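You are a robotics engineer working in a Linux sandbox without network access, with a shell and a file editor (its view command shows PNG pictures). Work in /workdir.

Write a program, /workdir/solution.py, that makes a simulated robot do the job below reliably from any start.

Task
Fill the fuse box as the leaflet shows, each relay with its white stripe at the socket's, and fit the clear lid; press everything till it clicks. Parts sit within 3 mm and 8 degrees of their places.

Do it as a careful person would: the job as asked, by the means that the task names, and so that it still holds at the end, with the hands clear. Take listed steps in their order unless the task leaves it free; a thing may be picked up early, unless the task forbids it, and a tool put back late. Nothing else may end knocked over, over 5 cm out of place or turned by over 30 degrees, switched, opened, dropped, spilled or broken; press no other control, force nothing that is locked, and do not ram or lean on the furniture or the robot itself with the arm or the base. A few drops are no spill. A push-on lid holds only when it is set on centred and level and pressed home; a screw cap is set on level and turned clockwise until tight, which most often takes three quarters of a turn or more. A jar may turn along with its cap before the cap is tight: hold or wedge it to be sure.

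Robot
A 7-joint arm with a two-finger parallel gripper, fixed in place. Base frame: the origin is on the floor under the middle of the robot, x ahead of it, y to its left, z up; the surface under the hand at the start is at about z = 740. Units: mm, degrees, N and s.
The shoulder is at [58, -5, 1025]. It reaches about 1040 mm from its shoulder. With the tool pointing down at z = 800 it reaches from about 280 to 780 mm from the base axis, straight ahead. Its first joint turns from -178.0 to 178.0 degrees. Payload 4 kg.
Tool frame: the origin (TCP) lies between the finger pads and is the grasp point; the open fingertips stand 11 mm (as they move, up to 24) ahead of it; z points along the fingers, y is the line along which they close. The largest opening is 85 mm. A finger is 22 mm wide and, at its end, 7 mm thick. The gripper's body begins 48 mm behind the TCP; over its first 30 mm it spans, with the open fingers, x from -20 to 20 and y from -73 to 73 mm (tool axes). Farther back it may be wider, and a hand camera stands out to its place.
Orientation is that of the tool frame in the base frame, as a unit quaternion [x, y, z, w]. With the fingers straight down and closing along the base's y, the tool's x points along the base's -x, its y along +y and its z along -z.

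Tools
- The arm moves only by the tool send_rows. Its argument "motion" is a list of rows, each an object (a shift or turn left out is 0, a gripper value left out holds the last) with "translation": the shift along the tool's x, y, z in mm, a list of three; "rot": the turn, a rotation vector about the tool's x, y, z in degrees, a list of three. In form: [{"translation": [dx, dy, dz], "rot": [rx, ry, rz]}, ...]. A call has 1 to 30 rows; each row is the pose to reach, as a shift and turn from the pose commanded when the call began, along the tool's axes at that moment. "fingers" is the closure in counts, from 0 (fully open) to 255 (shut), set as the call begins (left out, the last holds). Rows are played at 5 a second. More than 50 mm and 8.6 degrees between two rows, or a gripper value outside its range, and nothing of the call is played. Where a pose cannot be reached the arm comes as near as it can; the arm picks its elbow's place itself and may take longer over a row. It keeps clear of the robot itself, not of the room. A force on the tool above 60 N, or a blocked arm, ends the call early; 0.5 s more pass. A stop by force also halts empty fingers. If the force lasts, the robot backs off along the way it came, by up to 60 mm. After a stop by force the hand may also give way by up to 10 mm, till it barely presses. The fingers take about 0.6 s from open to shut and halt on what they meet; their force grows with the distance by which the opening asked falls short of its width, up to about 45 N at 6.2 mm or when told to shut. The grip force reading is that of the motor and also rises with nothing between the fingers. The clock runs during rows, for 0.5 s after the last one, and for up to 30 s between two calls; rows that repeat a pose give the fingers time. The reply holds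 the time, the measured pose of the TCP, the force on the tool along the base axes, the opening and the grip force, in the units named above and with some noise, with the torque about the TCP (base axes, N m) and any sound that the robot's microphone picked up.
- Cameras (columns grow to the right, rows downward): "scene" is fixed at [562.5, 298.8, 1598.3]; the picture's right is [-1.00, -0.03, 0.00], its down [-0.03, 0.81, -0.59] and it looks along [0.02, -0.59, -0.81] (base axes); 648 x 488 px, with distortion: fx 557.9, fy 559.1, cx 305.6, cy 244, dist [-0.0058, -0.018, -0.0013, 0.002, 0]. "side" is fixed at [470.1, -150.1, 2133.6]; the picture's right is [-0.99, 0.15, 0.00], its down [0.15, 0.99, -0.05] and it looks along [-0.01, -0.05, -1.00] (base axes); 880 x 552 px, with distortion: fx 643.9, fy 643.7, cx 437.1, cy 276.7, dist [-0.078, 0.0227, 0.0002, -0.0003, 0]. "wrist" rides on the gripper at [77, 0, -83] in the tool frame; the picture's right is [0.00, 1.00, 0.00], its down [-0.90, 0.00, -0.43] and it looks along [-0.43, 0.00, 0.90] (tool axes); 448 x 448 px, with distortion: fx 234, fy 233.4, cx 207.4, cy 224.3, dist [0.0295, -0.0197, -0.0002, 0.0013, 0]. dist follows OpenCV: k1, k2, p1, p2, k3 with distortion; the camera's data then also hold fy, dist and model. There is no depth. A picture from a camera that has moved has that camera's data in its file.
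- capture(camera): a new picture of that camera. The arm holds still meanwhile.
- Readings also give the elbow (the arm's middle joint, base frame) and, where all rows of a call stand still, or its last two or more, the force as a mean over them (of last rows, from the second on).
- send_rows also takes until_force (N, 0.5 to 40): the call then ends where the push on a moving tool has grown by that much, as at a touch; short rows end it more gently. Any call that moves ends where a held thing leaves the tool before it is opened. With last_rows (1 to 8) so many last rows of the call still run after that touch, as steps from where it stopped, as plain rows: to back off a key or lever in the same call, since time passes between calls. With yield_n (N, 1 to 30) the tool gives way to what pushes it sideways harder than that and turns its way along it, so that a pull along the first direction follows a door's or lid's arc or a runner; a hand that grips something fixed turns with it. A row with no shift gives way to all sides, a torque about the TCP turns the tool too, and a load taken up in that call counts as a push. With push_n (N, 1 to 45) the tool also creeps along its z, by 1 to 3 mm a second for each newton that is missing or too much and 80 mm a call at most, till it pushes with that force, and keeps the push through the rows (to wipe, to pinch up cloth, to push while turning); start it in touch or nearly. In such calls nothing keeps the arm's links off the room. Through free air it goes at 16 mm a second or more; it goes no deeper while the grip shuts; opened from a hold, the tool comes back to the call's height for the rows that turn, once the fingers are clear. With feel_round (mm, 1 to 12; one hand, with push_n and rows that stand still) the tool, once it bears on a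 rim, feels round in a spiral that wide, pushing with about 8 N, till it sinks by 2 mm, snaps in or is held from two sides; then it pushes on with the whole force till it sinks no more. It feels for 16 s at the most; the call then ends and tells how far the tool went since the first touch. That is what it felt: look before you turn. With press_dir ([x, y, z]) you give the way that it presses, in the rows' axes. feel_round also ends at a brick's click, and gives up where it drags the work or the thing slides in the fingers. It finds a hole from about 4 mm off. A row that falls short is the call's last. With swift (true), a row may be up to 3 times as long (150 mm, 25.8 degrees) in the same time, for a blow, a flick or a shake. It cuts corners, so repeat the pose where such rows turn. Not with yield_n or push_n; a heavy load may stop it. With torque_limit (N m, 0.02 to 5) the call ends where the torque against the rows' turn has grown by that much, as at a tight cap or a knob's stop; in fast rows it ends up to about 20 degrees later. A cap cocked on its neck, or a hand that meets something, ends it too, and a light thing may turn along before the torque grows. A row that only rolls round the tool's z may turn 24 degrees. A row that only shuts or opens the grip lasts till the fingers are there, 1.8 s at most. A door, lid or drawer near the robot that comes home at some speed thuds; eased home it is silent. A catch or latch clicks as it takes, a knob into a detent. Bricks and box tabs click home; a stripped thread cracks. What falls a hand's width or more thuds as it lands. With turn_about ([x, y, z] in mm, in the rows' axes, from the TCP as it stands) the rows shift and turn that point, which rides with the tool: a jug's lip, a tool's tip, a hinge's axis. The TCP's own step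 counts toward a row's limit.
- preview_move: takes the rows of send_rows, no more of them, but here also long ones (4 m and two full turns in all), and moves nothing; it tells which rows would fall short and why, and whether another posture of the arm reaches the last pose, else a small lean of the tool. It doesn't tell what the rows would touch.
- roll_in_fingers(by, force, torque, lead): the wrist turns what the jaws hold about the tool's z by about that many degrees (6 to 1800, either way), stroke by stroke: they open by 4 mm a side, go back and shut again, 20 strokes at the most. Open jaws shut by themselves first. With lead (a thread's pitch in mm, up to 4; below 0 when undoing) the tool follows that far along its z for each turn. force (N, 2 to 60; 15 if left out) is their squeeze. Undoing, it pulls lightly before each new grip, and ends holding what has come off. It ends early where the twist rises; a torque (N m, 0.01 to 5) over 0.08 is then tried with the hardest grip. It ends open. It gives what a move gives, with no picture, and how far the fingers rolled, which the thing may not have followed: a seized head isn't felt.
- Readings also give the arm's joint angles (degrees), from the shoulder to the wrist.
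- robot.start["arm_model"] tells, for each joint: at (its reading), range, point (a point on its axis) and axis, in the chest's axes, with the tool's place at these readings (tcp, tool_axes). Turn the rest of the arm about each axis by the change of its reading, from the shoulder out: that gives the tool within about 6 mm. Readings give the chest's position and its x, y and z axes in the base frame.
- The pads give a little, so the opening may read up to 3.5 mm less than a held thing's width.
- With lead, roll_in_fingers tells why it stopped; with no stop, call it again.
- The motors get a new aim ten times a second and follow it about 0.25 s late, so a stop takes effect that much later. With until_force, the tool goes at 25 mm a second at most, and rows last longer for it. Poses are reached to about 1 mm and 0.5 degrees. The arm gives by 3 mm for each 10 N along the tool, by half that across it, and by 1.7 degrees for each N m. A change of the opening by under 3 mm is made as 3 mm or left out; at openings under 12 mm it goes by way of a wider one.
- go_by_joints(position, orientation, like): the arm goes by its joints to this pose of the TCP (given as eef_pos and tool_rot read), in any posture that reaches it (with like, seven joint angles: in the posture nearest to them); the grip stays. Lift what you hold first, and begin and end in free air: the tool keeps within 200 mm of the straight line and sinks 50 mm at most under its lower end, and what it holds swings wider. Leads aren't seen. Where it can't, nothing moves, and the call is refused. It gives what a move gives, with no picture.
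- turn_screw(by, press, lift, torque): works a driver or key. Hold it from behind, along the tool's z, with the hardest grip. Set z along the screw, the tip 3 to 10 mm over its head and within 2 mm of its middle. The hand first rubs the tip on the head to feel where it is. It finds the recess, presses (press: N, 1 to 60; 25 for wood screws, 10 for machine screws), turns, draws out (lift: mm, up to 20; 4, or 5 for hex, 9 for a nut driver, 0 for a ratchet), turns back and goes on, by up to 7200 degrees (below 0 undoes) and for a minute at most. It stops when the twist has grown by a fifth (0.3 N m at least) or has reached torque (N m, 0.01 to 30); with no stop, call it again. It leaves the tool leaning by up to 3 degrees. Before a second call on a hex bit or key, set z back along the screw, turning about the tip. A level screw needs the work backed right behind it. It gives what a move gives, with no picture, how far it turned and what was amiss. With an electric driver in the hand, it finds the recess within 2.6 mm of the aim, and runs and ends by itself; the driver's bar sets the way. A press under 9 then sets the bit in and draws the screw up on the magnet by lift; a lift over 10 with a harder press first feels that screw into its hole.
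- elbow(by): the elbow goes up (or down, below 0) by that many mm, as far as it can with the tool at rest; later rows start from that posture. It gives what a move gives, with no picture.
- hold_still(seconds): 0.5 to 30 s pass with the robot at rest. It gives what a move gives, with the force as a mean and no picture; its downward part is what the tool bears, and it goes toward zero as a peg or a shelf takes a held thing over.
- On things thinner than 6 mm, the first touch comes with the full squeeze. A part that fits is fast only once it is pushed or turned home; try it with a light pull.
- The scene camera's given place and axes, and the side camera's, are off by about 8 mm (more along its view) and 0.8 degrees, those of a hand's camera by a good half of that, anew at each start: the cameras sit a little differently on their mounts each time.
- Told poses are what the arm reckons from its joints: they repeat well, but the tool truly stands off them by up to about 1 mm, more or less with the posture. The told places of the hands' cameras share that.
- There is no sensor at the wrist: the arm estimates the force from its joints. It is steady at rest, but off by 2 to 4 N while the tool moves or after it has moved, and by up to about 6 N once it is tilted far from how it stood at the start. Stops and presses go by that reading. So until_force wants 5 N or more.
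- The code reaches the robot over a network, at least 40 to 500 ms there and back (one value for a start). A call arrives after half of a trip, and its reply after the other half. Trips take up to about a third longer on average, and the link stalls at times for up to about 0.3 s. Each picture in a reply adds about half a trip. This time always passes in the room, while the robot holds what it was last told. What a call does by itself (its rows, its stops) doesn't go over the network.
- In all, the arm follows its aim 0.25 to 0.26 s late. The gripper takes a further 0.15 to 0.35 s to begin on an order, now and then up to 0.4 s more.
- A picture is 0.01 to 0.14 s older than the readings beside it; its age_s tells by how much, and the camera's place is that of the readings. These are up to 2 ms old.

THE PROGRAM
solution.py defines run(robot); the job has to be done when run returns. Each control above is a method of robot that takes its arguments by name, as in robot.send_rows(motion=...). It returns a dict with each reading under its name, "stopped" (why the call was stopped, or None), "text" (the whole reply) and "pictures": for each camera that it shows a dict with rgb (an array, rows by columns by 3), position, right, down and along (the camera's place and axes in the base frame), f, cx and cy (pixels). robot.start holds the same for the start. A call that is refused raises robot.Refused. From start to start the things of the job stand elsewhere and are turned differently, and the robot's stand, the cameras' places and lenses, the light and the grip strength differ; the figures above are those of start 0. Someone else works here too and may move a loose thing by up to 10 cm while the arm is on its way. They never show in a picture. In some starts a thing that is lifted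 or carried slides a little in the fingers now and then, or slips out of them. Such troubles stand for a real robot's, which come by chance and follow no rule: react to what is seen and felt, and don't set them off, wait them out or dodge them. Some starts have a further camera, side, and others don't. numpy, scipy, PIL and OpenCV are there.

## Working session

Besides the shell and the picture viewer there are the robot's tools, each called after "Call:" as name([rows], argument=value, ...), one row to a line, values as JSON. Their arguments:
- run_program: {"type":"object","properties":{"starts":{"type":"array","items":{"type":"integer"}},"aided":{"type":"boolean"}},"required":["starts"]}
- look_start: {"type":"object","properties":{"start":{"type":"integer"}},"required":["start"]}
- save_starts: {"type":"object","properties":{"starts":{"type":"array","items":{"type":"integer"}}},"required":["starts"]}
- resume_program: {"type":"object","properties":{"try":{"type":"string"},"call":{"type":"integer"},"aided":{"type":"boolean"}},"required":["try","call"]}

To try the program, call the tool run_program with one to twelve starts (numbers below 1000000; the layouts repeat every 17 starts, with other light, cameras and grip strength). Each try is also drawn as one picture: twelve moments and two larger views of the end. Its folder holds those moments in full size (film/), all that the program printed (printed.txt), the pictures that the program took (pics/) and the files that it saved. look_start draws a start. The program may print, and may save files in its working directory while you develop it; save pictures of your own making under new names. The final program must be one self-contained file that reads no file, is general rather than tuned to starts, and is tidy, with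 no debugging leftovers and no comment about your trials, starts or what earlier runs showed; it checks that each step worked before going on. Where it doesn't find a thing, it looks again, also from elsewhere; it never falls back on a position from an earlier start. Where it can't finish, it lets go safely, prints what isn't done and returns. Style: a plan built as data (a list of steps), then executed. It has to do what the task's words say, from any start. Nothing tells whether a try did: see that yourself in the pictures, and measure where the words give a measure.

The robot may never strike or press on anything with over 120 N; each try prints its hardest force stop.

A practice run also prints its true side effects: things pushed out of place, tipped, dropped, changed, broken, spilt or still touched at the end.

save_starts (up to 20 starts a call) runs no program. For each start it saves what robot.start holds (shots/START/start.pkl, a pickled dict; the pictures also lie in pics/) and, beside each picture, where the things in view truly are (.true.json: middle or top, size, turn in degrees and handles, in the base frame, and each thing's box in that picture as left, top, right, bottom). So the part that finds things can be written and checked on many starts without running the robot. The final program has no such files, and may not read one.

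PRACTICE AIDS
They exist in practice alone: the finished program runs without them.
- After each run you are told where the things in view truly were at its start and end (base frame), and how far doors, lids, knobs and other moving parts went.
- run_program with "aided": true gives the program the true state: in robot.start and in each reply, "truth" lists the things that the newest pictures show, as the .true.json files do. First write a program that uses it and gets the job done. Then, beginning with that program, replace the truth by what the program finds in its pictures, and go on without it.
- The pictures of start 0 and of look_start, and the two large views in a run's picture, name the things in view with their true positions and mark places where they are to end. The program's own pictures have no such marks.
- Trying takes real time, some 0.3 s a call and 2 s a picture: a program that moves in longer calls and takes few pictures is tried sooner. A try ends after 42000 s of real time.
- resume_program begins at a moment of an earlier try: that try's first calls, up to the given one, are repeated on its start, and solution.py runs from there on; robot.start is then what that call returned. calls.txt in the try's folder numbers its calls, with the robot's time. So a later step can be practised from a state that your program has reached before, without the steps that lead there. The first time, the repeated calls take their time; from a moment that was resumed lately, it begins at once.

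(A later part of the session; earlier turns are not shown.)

```bash
cd /workdir && cat dev/build.sh dev/trace.py dev/show.py dev/lib.py dev/survey_test.py dev/plan_test.py dev/layouts.py; ls runs data; ls runs/010_start9
```

```text
#!/bin/sh
cd /workdir
if [ "$1" = final ]; then cat src/*.py > solution.py; else cat src/*.py dev/trace.py > solution.py; fi
python -m py_compile solution.py && wc -l solution.py


# ---- dev trace (not part of the final program)
import pickle, time, traceback
_LOG = open("trace.txt", "w"); _T = {}; _PK = []
def _say(*a):
    print(f"[{_T['arm'].state['time_s']:.0f}]" if 'arm' in _T else '', *a, file=_LOG, flush=True)
def _f(v): return '(' + ','.join(f'{x:.1f}' for x in np.ravel(v)) + ')'
def _inbox(p):
    b = _T['job'].bench.box
    return p if b is None else apply(inverse(b), p)
def _cen(kind, pose): return apply(pose, {'fuse': (0, 0, 0), 'relay': (0, 0, -5.5), 'lid': (0, 0, 7.8)}[kind.name])
def _err(kind, colour, pose):
    name = {'lid': 'clear lid'}.get(kind.name, f'{colour} {kind.name}').replace('grey fuse', 'white fuse')
    c = _cen(kind, pose); L = [t for t in _T.get('truth', []) if t['name'] == name]
    s = f"{name} {_f(_inbox(c))} tilt {angle(pose[:3, 2], Z):.0f}"
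    if L:
        t = min(L, key=lambda t: np.linalg.norm(t['centre'] - c))
        s += f" ERR {_f((c - t['centre']) @ _T['job'].bench.box[:3, :3])} tilt {t['tilt']} yaw {(heading(pose[:3, 0]) - t['yaw'] + 90) % 180 - 90:.0f}"
    return s
def _wrap(cls, name, after=None, before=None):
    f = getattr(cls, name)
    def g(self, *a, **k):
        if before: before(self, *a, **k)
        try: r = f(self, *a, **k)
        except Trouble as e:
            if not getattr(e, 'said', 0): _say('TROUBLE in', name, e); e.said = 1
            raise
        if after: after(self, r, *a, **k)
        return r
    setattr(cls, name, g)
class _Robot:
    def __init__(s, r): s.r = r; s.start = r.start; s.Refused = r.Refused; s.n = 0
    def __getattr__(s, n):
        def call(**k):
            out = getattr(s.r, n)(**k); s.n += 1
            if n == 'capture':
                _T['truth'] = out.get('truth', []); _T['pic'] = out; _T['npic'] = _T.get('npic', 0) + 1
            elif out.get('heard') or out.get('stopped') or n != 'send_rows' or 'push_n' in k:
                _say('   ', f'#{s.n}', n, {a: b for a, b in k.items() if a in ('push_n', 'feel_round', 'until_force')}, _f(_inbox(out['eef_pos'])), 'F', _f(out['wrist_force']), 'op', out['opening'], out.get('heard', ''), (out['stopped'] or '')[:70])
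            return out
        return call
def _hold(tag):
    def f(job, r, *a, **k):
        h = job.hold
        if h: _say('  ', tag, f"#{job.arm.robot.n} pic{_T['npic']}", _err(h.part.kind, h.part.colour, job.arm.pose @ h.in_hand), 'op', job.arm.opening, 'shift', _f(h.in_hand[:3, 3] - _T['ih'][:3, 3]), f"{apart(h.in_hand, _T['ih'])[1]:.1f}")
        if h: _PK.append(dict(tag=tag, pic=_T['pic'], view=r.pose, tool=job.arm.pose, mount=job.bench.mount, ih=_T['ih'], fit=h.in_hand, kind=h.part.kind.name, colour=h.part.colour, opening=job.arm.opening, tint=job.bench.board_tint, box=job.bench.box, n=_T['npic']))
    return f
def _picked(job, r, part, move): _T['ih'] = job.hold.in_hand.copy()
_wrap(Job, '__init__', lambda j, r, *a: _T.update(job=j, arm=j.arm))
_wrap(Bench, 'fit_box', lambda b, r, *a: _say('fit_box', f'{r:.2f}', _f(b.box[:3, 3]), f'{heading(b.box[:, 0]):.2f}', 'mount', _f((inverse(CAMERA) @ b.mount)[:3, 3]), _f(rotation_vector(inverse(CAMERA) @ b.mount))))
_wrap(Bench, 'find_box', lambda b, r: [_say('   found', p, _f(_inbox(_cen(p.kind, p.pose))), f'{angle(p.pose[:3, 2], Z):.0f}') for p in b.parts] + [_say('clutter', _f(_inbox(c[:3, 3])), _f(h)) for c, h in zip(b.clutter.frames, b.clutter.halves)])
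_wrap(Bench, 'survey', lambda b, r, l: _say('SURVEY', [f'{p}{_f(_inbox(p.place))}' for p in b.parts if not p.fitted]))
_wrap(Bench, 'inspect', lambda b, r, p: _say('  inspect', f"#{b.robot.n} pic{_T['npic']}", _err(p.kind, p.colour, p.pose), len(b.parts)))
_wrap(Bench, 'confirm', lambda b, r, p: _say('  confirm', f"pic{_T['npic']}", _err(p.kind, p.colour, p.pose)))
_wrap(Bench, 'box_in', lambda b, r, v: _say('   box_in', _f((inverse(b.box) @ r)[:3, 3])))
_wrap(Job, 'pick', _picked, lambda j, p, m: _say('  pick', f"cost {m.cost:.1f} w {m.width} op {m.opening_before} tilt {angle((p.pose @ m.grasp)[:3, 2], -Z):.0f}>{angle((m.goal @ m.grasp)[:3, 2], -Z):.0f} to {_f(_inbox(m.goal[:3, 3]))} up {m.goal[2, 2]:.0f}"))
_wrap(Job, 'carry', _hold('carry'))
_wrap(Job, 'release', None, lambda j, o: _say('  release', _f(_inbox(_cen(j.hold.part.kind, j.arm.pose @ j.hold.in_hand)))))
_wrap(Job, 'press_home', lambda j, r, s: _say('  press_home', r, _f(apply(inverse(j.bench.box), (j.arm.pose @ j.hold.in_hand)[:3, 3] - s[:3, 3] + j.bench.box[:3, 3]))))
_wrap(Job, 'do', None, lambda j, s: _say('STEP', s.title))
_wrap(Job, 'advance'); _wrap(Job, 'recover'); _wrap(Arm, 'travel')
_run = run
def run(robot):
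    t = time.process_time(); r = _Robot(robot)
    try: _run(r)
    except Exception:
        _say(traceback.format_exc()); print(traceback.format_exc()[-600:])
    print(f"calls {r.n} pictures {_T.get('npic')} cpu {time.process_time() - t:.0f}")
    pickle.dump(_PK, open('holds.pkl', 'wb'))
import sys,glob,cv2,numpy as np
sys.path.insert(0,'/workdir/dev'); from vis import grid
run=glob.glob(f'/workdir/runs/{sys.argv[1]}*')[0]
fs=sorted(f for f in glob.glob(run+'/pics/*wrist.png'))
off=len(fs)-int([l for l in open(run+'/printed.txt') if l.startswith('calls')][0].split()[3])
ims=[]
for n in map(int,sys.argv[2:]):
    im=cv2.imread(fs[n-1+off]); cv2.putText(im,str(n),(5,20),0,.7,(0,255,255),2); ims.append(im)
grid(ims,min(3,len(ims)),'/workdir/v/a.png')
import sys,glob,pickle,time,json; sys.path.insert(0,'/workdir/dev')
from vis import grid
for f in sorted(glob.glob('/workdir/src/*.py')): exec(compile(open(f).read(),f,'exec'))
np.set_printoptions(precision=2,suppress=True,linewidth=200)
def toolpose(l): return frame(Rotation.from_quat(l['tool_rot']).as_matrix(),l['eef_pos'])
def draw(view,items,scale=3,crop=None):
    im=(view.rgb*(0.6+0.4*view.clear[...,None]))[...,::-1].astype(np.uint8)
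    im=cv2.resize(im,None,fx=scale,fy=scale,interpolation=cv2.INTER_CUBIC)
    for shape,pose,col in items:
        seen=inverse(view.pose)@pose
        idx=view.find_edges(shape,seen,1.5)[0]
        for u in view.pixels(apply(seen,shape.edge_points[idx])):
            cv2.circle(im,tuple(np.round((u+.5)*scale-.5).astype(int).tolist()),0 if scale<3 else 1,col,-1)
    if crop is not None:
        c,r=crop; u=(view.project(c)+.5)*scale
        im=cv2.getRectSubPix(im,(int(2*r*scale),)*2,tuple(map(float,u)))
    return im
def handmask(op): return pads(op).grown(0.5)+knuckles(op)+PALM
def load(s):
    if s=='5b': log=[l for l in pickle.load(open('runs/004_start5/log.pkl','rb')) if l['tag']=='box']; B,th,_=pickle.load(open('data/5.pkl','rb'))
    else: B,th,log=pickle.load(open(f'data/{s}.pkl','rb'))
    views=[View(l['pictures']['wrist']) for l in log]
    off=np.mean([v.eye-(toolpose(l)@CAMERA)[:3,3] for v,l in zip(views,log)],0)
    G=np.array([(x,y,0) for x in range(-100,101,10) for y in (-120,-100,85,100)],float)
    for v,l in zip(views,log): v.pose[:3,3]-=off; v.tag=l['tag']; v.log=l; v.cover(handmask(l["opening"]).at(v.pose@inverse(CAMERA)))
    t=np.median(tint(sample(views[0].rgb,views[0].project(apply(B,G)))),0)
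    for v in views: v.board_tint=t
    return B,th,views,off
def loadc(s):
    B,th,views,off=load(s); x=pickle.load(open('dev/calib.pkl','rb'))[s]; M=nudge(x[4:])
    for v in views:
        v.pose=v.pose@M; v.clear[3:-3,3:-3]=1; v.cover(handmask(v.log["opening"]).at(v.pose@inverse(CAMERA@M)))
    for t in th: t['views']=[v for v in views if v.tag==t['name']+str(t['centre'])]
    return B@nudge(np.r_[x[:3],0,0,x[3]]),th,views

def compare(part,t,B=None):
    c=apply(part.pose,{'fuse':(0,0,0),'relay':(0,0,-5.5),'lid':(0,0,7.8)}[part.kind.name])
    d=c-t['centre']; tilt=angle(part.pose[:3,2],Z)
    ye=(heading(part.pose[:3,0])-t['yaw']+180)%360-180
    yz=(heading(part.pose[:3,2])-t['yaw']+180)%360-180
    return d,tilt,ye,yz
from lib import *
import lib
class FakeArm: pass
for s in map(int,sys.argv[1:]):
    B,th,views=loadc(s); vs=[v for v in views if v.tag in('box','survey')]
    b=Bench.__new__(Bench); b.box=B; b.clutter=Solids(); b.surveyed=False; b.parts=[]
    rej=[]; orig=lib.locate
    def loc(kind,colour,views,place,ground):
        p,su=orig(kind,colour,views,place,ground); li=likeness(p,views); p.su=su; p.li=li
        if not(li>.45 and su>.15): rej.append(f"{p}{apply(inverse(B),p.place).round()[:2]} {li:.2f} {su:.2f}")
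        return p,su
    lib.locate=loc; t0=time.time(); b.discover(vs); lib.locate=orig
    print(s,len(b.parts),f'{time.time()-t0:.0f}s','clutter',[apply(inverse(B),f[:3,3]).round()[:2].tolist() for f in b.clutter.frames]); left=list(b.parts); line=''
    for t in th:
        if 'size' not in t or 'box' in t['name']: continue
        col,k=t['name'].split(); col={'white':'grey','clear':'grey'}.get(col,col)
        c=[p for p in left if p.colour==col and p.kind.name==k and np.linalg.norm(compare(p,t)[0])<20]
        if not c: print('   MISSING',t['name'],apply(inverse(B),t['centre']).round(),t['tilt']); continue
        left.remove(c[0]); d,tilt,_,_=compare(c[0],t); line+=f" {col[:2]}{k[0]}:{np.linalg.norm(d):.1f}/{c[0].li:.2f}/{c[0].su:.2f}"+('!' if abs(tilt-t['tilt'])>10 else '')
    print('  ',line); print('   extra',[f"{p}{apply(inverse(B),p.place).round()} {p.li:.2f} {p.su:.2f}" for p in left],'rej',rej)
from layouts import *
class FakeArm: pass
def truthpart(t,B):
    col,k=t['name'].split(); kind={'fuse':FUSE,'relay':RELAY,'lid':LID}[k]; col={'white':'grey','clear':'grey'}.get(col,col)
    R=turn(Z,t['yaw'])@turn(X,t['tilt']) if k=='fuse' or t['tilt']!=90 else turn(Z,t['yaw'])@turn(X,90)
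    P=frame(R[:3,:3],t['centre'])@shift(z={'fuse':0,'relay':5.5,'lid':-7.8}[k])
    g=kind.whole.gap(GROUND.at(B),P)[0]
    return Part(kind,col,raised(P,-g if abs(g)<2 else 0))
STEPS=[(RELAY,c,s) for c,s in zip(('grey','blue','grey','orange'),RELAY_SOCKETS)]+[(FUSE,c,s) for c,s in zip('yellow red green pink green blue pink'.split(),FUSE_SOCKETS)]+[(LID,'grey',(0,0))]
if __name__=='__main__':
 pl=None
 for s in map(int,sys.argv[1:]):
    st,B,th=layout(s); arm=FakeArm(); arm.kinematics=Kinematics(st)
    b=Bench.__new__(Bench); b.arm=arm; b.box=B; b.clutter=Solids(); b.surveyed=True
    b.parts=[truthpart(t,B) for t in th if 'box' not in t['name'] and 'white' not in t['name'] and 'size' in t]+[Part(FUSE,'grey',B@shift(200,5,12))]
    if pl is None: pl=Planner(b)
    pl.bench=b; pl.kinematics=arm.kinematics; t0=time.time(); line=f'{s}:'
    for kind,col,xy in STEPS:
        part=min((p for p in b.parts if p.kind is kind and p.colour==col and not p.fitted),key=lambda p:np.linalg.norm(p.place-arm.kinematics.shoulder))
        line+=f' {col[:2]}{kind.name[0]}'
        for k in range(4):
            m=pl.into_socket(part,B@shift(*xy,kind.seat)); fin=m is not None
            m=m or pl.aside(part)
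            if m is None: line+=' FAIL'; part.pose=B@shift(*xy,kind.seat); break
            tl=lambda P:angle((P@m.grasp)[:3,2],-Z)
            line+=f"[{m.cost:.0f} {tl(part.pose):.0f}>{tl(m.goal):.0f}"+('' if fin else '@%d,%d'%tuple(apply(inverse(B),m.goal[:3,3]).round()[:2])+('' if m.goal[2,2]>.9 else 'L'))+('' if m.opening_before-m.width>17 else f' p{m.opening_before-m.width:.0f}')+']'
            part.pose=m.goal
            if fin: break
        part.fitted=True
    print(line,f'{time.time()-t0:.0f}s',flush=True)
from lib import *
def layout(s):
    st=pickle.load(open(f'shots/{s}/start.pkl','rb')); th={}
    for f in sorted(glob.glob(f'shots/{s}/pics/*.true.json')):
        j=json.load(open(f))
        for t in (j if isinstance(j,list) else j['things']): th[t['name']+str(t.get('centre'))]=t
    th=list(th.values())
    b=[t for t in th if t['name']=='engine fuse box']
    o=[t for t in th if t['name']=='orange relay'][0]
    B=frame(None,[*b[0]['centre'][:2],749])@turn(Z,b[0]['yaw']) if b else frame(None,[o['centre'][0],o['centre'][1],749])@turn(Z,o['yaw'])@shift(205,100)
    return st,B,th
if __name__=='__main__':
  for s in range(17):
    st,B,th=layout(s); K=Kinematics(st)
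    print(s,'shoulder',apply(inverse(B),K.shoulder).round().astype(int).tolist(),'yaw',round(heading(B[:,0])),' '.join(f"{t['name'][:2]}{t['name'].split()[1][0]}({int(c[0])},{int(c[1])},{int(c[2])}|{int((t['yaw']-heading(B[:,0]))%360)}{'L' if t['tilt']==90 else 'U' if t['tilt']==180 else ''})" for t in th for c in [apply(inverse(B),t['centre']).round()] if 'box' not in t['name'] and 'white' not in t['name'] and 'size' in t))
data:
10.pkl
11.pkl
13.pkl
14.pkl
15.pkl
5.pkl
6.pkl

runs:
002_start16
003_start1
004_start5
005_start15
005_start6
006_start10
006_start15
006_start6
007_start11
007_start13
007_start14
007_start5
008_start9
009_start9
010_start9
011_start9
012_start9
013_start9
calls.txt
film
film.png
holds.pkl
pics
printed.txt
solution.py
trace.txt
```

View /workdir/start0/pics/000_scene.png

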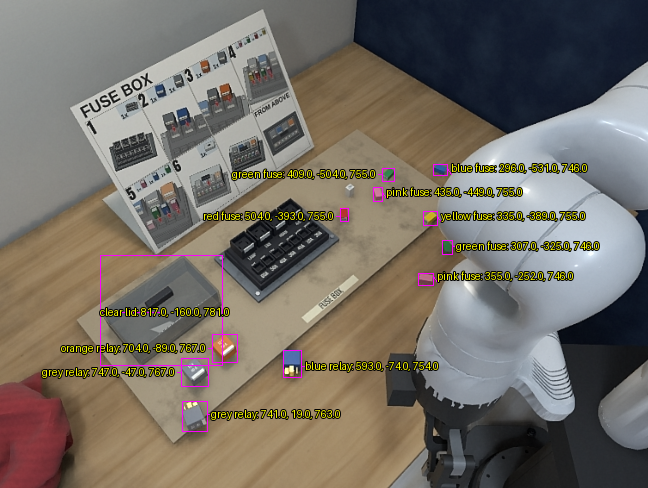

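```bash
cd /workdir && head -70 runs/010_start9/trace.txt | cut -c1-200; cat runs/013_start9/printed.txt | head -40; cat solution.py | head -40
```

```text
[14]     #4 go_by_joints {} (507.7,103.0,1090.4) F (-0.9,0.0,-1.6) op 85.1  
[24] fit_box 0.89 (605.7,135.5,753.7) -90.10 mount (0.0,-0.0,-0.0) (-0.0,0.0,-0.0)
[41] fit_box 0.84 (609.8,129.9,748.6) -90.50 mount (3.8,-4.8,4.5) (-0.3,0.4,0.4)
[41] fit_box 0.50 (610.3,129.6,748.2) -90.74 mount (3.9,-4.9,5.2) (-0.3,0.3,0.7)
[50]     #23 go_by_joints {} (7.7,-225.6,197.0) F (0.1,-0.4,-1.4) op 85.1  
[58]     #28 go_by_joints {} (317.7,-218.3,197.2) F (0.2,0.7,-0.2) op 85.1  
[68]     #31 go_by_joints {} (322.0,-51.7,197.5) F (-1.3,0.9,-0.8) op 85.1  
[85] fit_box 0.46 (610.4,129.8,748.2) -90.26 mount (3.3,-5.4,5.6) (-0.4,0.5,0.2)
[85]    found red fuse (143.4,21.8,6.0) 90
[85]    found pink fuse (272.4,-45.1,6.0) 90
[85]    found pink fuse (149.7,-113.6,6.0) 90
[85]    found green fuse (287.3,69.3,6.0) 90
[85]    found yellow fuse (234.1,-73.1,6.0) 90
[85]    found blue relay (-84.2,-145.7,14.0) 90
[85]    found blue fuse (370.3,-97.0,-2.0) 90
[85]    found orange relay (-204.0,-101.3,17.9) 0
[85]    found lid (-226.9,-0.5,32.0) 0
[85]    found grey relay (-264.9,-101.9,18.0) 0
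[85]    found grey relay (-336.8,-96.3,14.0) 90
[85]    found grey fuse (199.5,5.0,12.0) 0
[85] clutter (-522.2,-26.1,50.5) (76.8,93.9,59.5)
[85] STEP grey relay into LAMP
[108]   inspect #47 pic21 grey relay (-264.6,-101.8,17.8) tilt 0 ERR (0.2,-1.2,-1.0) tilt 0 yaw 0 12
[108]   pick cost 2.0 w 28.0 op 46.0 tilt 0>0 to (-57.0,27.0,56.3) up 1
[119]   confirm pic22 grey relay (-264.7,-101.7,17.7) tilt 0 ERR (0.1,-1.1,-1.0) tilt 0 yaw -0
[129]    carry #58 pic23 grey relay (-56.8,26.5,84.7) tilt 1 ERR (-0.4,0.2,-1.0) tilt 0 yaw -0 op 28.2 shift (0.3,-0.0,0.3) 1.2
[129]    box_in (0.2,-0.3,-0.4)
[133]     #63 send_rows {'until_force': 6.0} (-56.3,26.9,90.8) F (-0.4,0.7,-0.4) op 28.2  stopped in row 15: the force on the tool changed by as much as was ask
[137]     #64 send_rows {'push_n': 15} (-56.2,27.0,88.4) F (-5.0,-1.2,14.5) op 28.2  
[138]     #65 send_rows {'push_n': 25} (-56.7,26.9,83.6) F (-7.7,-1.0,23.5) op 28.2 snap 
[141]   press_home True (-1.2,0.0,0.3)
[141]   release (-58.0,26.7,50.7)
[144] TROUBLE in release the arm fell short
[164] TROUBLE in inspect it is not where it was
[179] TROUBLE in inspect it is not where it was
[192]   inspect #90 pic32 grey relay (-337.9,-97.3,13.9) tilt 90 ERR (-0.0,-0.5,-0.8) tilt 90 yaw -24 11
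[192]   pick cost 9.9 w 36.0 op 54.0 tilt 0>0 to (-300.0,-125.0,14.0) up 0
[201]   confirm pic33 grey relay (-337.9,-97.2,13.9) tilt 90 ERR (-0.1,-0.3,-0.9) tilt 90 yaw -13
[214] TROUBLE in pick the fingers did not close on it as expected
[228] TROUBLE in inspect it is not where it was
[244]   inspect #117 pic39 grey relay (-282.3,-131.8,13.1) tilt 91 ERR (0.3,-0.2,-1.7) tilt 90 yaw -62 11
[244]   pick cost 1.8 w 28.0 op 46.0 tilt 1>0 to (-300.0,-125.0,14.0) up 0
[256]   confirm pic40 grey relay (-282.7,-132.2,12.9) tilt 91 ERR (-0.1,-0.6,-1.8) tilt 90 yaw -61
[275]    carry #132 pic41 grey relay (-305.1,-124.8,53.9) tilt 90 ERR (-0.5,-0.0,-1.8) tilt 89 yaw 68 op 28.2 shift (0.3,-0.0,0.4) 0.1
[276]     #134 send_rows {'until_force': 6.0} (-300.7,-125.4,28.9) F (-2.2,0.2,0.2) op 28.2  stopped in row 14: the force on the tool changed by as much as was ask
[280]   release (-305.8,-125.4,12.6)
[294]   inspect #143 pic44 grey relay (-305.3,-125.9,13.0) tilt 90 ERR (0.4,-1.2,-1.8) tilt 90 yaw 11 11
[294]   pick cost 7.1 w 28.0 op 46.0 tilt 30>60 to (-300.0,-125.0,23.5) up 1
[301]   confirm pic45 grey relay (-306.1,-125.5,13.0) tilt 90 ERR (-0.5,-0.8,-1.8) tilt 90 yaw 11
[318]    carry #156 pic46 grey relay (-299.0,-124.9,58.1) tilt 0 ERR (0.6,0.8,-1.6) tilt 1 yaw 1 op 28.2 shift (-0.0,-0.0,0.1) 0.2
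[320]     #158 send_rows {'until_force': 6.0} (-308.7,-139.5,32.1) F (-0.1,1.2,-0.2) op 28.2  stopped in row 14: the force on the tool changed by as much as was ask
[323]   release (-300.3,-124.8,17.1)
[337]   inspect #167 pic49 grey relay (-300.8,-125.9,17.2) tilt 1 ERR (0.9,-0.2,-1.6) tilt 0 yaw 0 12
[337]   pick cost 1.5 w 28.0 op 46.0 tilt 1>0 to (-57.0,27.0,56.3) up 1
[342]   confirm pic50 grey relay (-300.9,-126.0,17.1) tilt 1 ERR (0.8,-0.3,-1.7) tilt 0 yaw -0
[358]    carry #181 pic51 grey relay (-57.8,27.4,85.7) tilt 1 ERR (-0.5,0.0,-2.1) tilt 0 yaw 0 op 28.2 shift (0.1,-0.1,-0.0) 1.1
[358]    box_in (-0.1,-0.2,-0.8)
[359] TROUBLE in press_home the arm fell short
[360] TROUBLE in recover the arm fell short
at [514.4, 468.4, 834.8] 54.1 [([515.0, 468.0, 763.0], 2.0, 90)]
0 [514.1, 467.6, 822.9] 54.1 [([482.0, 416.0, 763.0], -117.0, 90)]
1 [514.5, 468.0, 811.1] 54.1 [([480.0, 413.0, 763.0], -99.0, 90)]
2 [514.6, 468.1, 799.1] 54.1 [([480.0, 413.0, 763.0], -99.0, 90)]
3 [514.5, 468.4, 787.4] 54.1 [([480.0, 413.0, 763.0], -99.0, 90)]
import copy
import itertools
import math
from dataclasses import dataclass

import cv2
import numpy as np
from scipy.spatial.transform import Rotation

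# ---------------------------------------------------------------- geometry

X, Y, Z = np.eye(3)
CORNERS = np.array(list(itertools.product((-1.0, 1.0), repeat=3)))


def frame(rotation=None, place=(0, 0, 0)):
    result = np.eye(4)
    if rotation is not None:
        result[:3, :3] = rotation
    result[:3, 3] = place
    return result


def shift(x=0.0, y=0.0, z=0.0):
    return frame(None, (x, y, z))


def turn(axis, degrees):
    return frame(Rotation.from_rotvec(np.asarray(axis, float) * math.radians(degrees)).as_matrix())


def nudge(values):
    """Frames from rows of three shifts (mm) and a rotation vector (degrees)."""
    values = np.asarray(values, float)
    rows = values.reshape(-1, 6)
    result = np.tile(np.eye(4), (len(rows), 1, 1))
    result[:, :3, :3], result[:, :3, 3] = Rotation.from_rotvec(rows[:, 3:], degrees=True).as_matrix(), rows[:, :3]
    return result.reshape(values.shape[:-1] + (4, 4))
```

```bash
cd /workdir && python dev/layouts.py
```

```text
0 shoulder [187, -618, 276] yaw -135 grr(-265,-99,18|0) blr(-137,-189,5|227L) grr(-308,-150,14|261L) orr(-205,-100,18|0) yef(268,-149,6|269L) ref(151,-26,6|318L) grf(297,-15,6|278L) pif(157,-232,-3|215L) grf(243,-214,-3|316L) blf(396,-76,-3|16L) pif(240,-36,6|148L) cll(-235,30,32|0)
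1 shoulder [187, -619, 276] yaw -135 grr(-265,-100,18|0) blr(-71,-182,8|270) grr(-341,-59,14|134L) orr(-205,-100,18|0) yef(233,-140,6|273L) ref(153,54,6|37L) grf(387,-124,-3|258L) pif(154,-133,6|50L) grf(199,-75,12|0) blf(353,-80,6|118L) pif(305,-17,6|132L) cll(-235,30,32|0)
2 shoulder [137, -669, 276] yaw -135 grr(-265,-100,18|0) blr(-163,-182,8|270) grr(-390,-95,5|116L) orr(-205,-100,18|0) yef(254,-121,6|28L) ref(163,61,6|162L) grf(291,-4,6|326L) pif(148,-54,6|337L) grf(211,-117,6|280L) blf(349,-46,6|185L) pif(271,60,6|226L) cll(-286,33,32|194)
3 shoulder [137, -669, 276] yaw -135 grr(-265,-100,18|0) blr(-151,-182,5|276L) grr(-343,-144,14|185L) orr(-205,-100,18|0) yef(285,-105,6|128L) ref(133,-14,6|272L) grf(362,38,3|54) pif(173,-146,6|112L) grf(264,-174,-2|148L) blf(348,-86,6|182L) pif(310,-35,6|358L) cll(-268,21,32|187)
4 shoulder [38, -618, 276] yaw -135 grr(-265,-99,18|0) blr(-128,-157,14|285L) grr(-390,-159,5|125L) orr(-205,-100,18|0) yef(243,-94,6|83L) ref(163,56,6|324L) grf(327,-59,6|271L) pif(171,-135,6|330L) grf(207,-110,6|256L) blf(323,-100,6|284L) pif(282,-26,6|55L) cll(-290,57,32|17)
5 shoulder [37, -619, 276] yaw -135 grr(-265,-100,18|0) blr(-129,-177,9|285L) grr(-344,-107,14|153L) orr(-205,-100,18|0) yef(237,-122,6|231L) ref(132,33,6|20L) grf(292,-64,6|6L) pif(176,-158,6|49L) grf(219,-92,6|259L) blf(301,-180,-3|259L) pif(257,-34,6|79L) cll(-271,30,32|130)
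6 shoulder [88, -669, 276] yaw -135 grr(-264,-100,18|0) blr(-76,-200,9|256U) grr(-314,-35,14|331L) orr(-205,-100,18|0) yef(166,-227,-3|5L) ref(142,49,6|72L) grf(374,-43,-2|250L) pif(132,-82,6|303L) grf(199,-83,6|239L) blf(293,-127,6|33L) pif(243,-17,6|306L) cll(-202,36,32|261)
7 shoulder [88, -668, 276] yaw -135 grr(-264,-100,18|0) blr(-153,-193,5|119L) grr(-339,-131,14|175L) orr(-205,-100,18|0) yef(269,-35,6|107L) ref(167,-7,6|313L) grf(362,46,3|235) pif(134,-95,6|278L) grf(221,-166,4|208) blf(306,-110,6|212L) pif(272,-5,6|337L) cll(-235,30,32|0)
8 shoulder [188, -619, 276] yaw -135 grr(-265,-100,18|0) blr(-122,-116,14|120L) grr(-382,-82,5|141L) orr(-205,-100,18|0) yef(227,-87,6|199L) ref(150,31,6|128L) grf(335,59,6|169L) pif(187,-177,-2|302L) grf(195,-30,6|60L) blf(312,-43,6|199L) pif(216,34,6|150L) cll(-282,33,32|20)
9 shoulder [130, -551, 276] yaw -90 grr(-265,-100,18|360) blr(-85,-146,14|270L) grr(-338,-96,14|91L) orr(-205,-100,18|360) yef(234,-74,6|111L) ref(144,22,6|11L) grf(287,69,6|179L) pif(150,-114,6|107L) grf(200,-75,12|360) blf(370,-97,-2|198L) pif(272,-46,6|354L) cll(-228,1,32|177)
10 shoulder [37, -619, 276] yaw -135 grr(-265,-100,18|0) blr(-173,-189,5|31L) grr(-344,-180,5|53L) orr(-205,-100,18|0) yef(265,-62,6|167L) ref(150,4,12|0) grf(310,-8,6|327L) pif(134,-172,2|188) grf(176,-136,6|245L) blf(323,-165,4|217) pif(223,-40,6|78L) cll(-273,40,32|101)
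11 shoulder [138, -619, 276] yaw -135 grr(-264,-100,18|0) blr(-75,-180,7|263) grr(-310,-76,14|62L) orr(-204,-100,18|0) yef(245,-130,6|116L) ref(148,30,6|83L) grf(301,-47,6|194L) pif(178,-134,6|50L) grf(209,-146,6|22L) blf(338,-72,6|0L) pif(235,-21,6|216L) cll(-204,36,32|5)
12 shoulder [38, -618, 276] yaw -135 grr(-265,-99,18|0) blr(-95,-193,5|145L) grr(-312,-130,14|172L) orr(-205,-100,18|0) yef(250,-75,12|0) ref(146,83,6|208L) grf(282,-23,6|192L) pif(161,-94,6|216L) grf(183,-54,6|272L) blf(314,-128,6|356L) pif(246,-28,6|279L) cll(-253,26,32|337)
13 shoulder [87, -619, 276] yaw -135 grr(-265,-100,18|0) blr(-156,-131,14|182L) grr(-383,-42,5|273L) orr(-206,-100,18|0) yef(233,-101,6|125L) ref(172,-5,6|116L) grf(322,48,6|344L) pif(132,-117,6|277L) grf(199,-75,12|0) blf(317,-71,6|101L) pif(273,-21,6|88L) cll(-235,30,32|0)
14 shoulder [180, -551, 276] yaw -90 grr(-265,-100,18|360) blr(-77,-179,5|92L) grr(-331,-169,12|270) orr(-205,-100,18|360) yef(219,-119,6|39L) ref(141,51,6|263L) grf(290,48,6|26L) pif(158,-52,6|190L) grf(200,-75,12|360) blf(315,-76,6|316L) pif(226,-32,6|6L) cll(-189,19,32|93)
15 shoulder [38, -719, 276] yaw -135 grr(-265,-101,18|0) blr(-70,-156,14|276L) grr(-291,-183,8|270) orr(-205,-100,18|0) yef(221,-174,2|213) ref(160,-39,6|237L) grf(276,-48,6|101L) pif(149,-122,6|165L) grf(181,-147,6|58L) blf(257,-152,6|104L) pif(226,-48,6|177L) cll(-245,50,32|205)
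16 shoulder [87, -619, 276] yaw -135 grr(-265,-100,18|0) blr(-105,-192,5|56L) grr(-314,-66,14|81L) orr(-206,-100,18|0) yef(222,-113,6|249L) ref(161,82,6|229L) grf(272,52,6|9L) pif(156,-19,6|176L) grf(188,-79,6|102L) blf(330,-54,6|133L) pif(238,64,6|135L) cll(-201,24,32|92)
```

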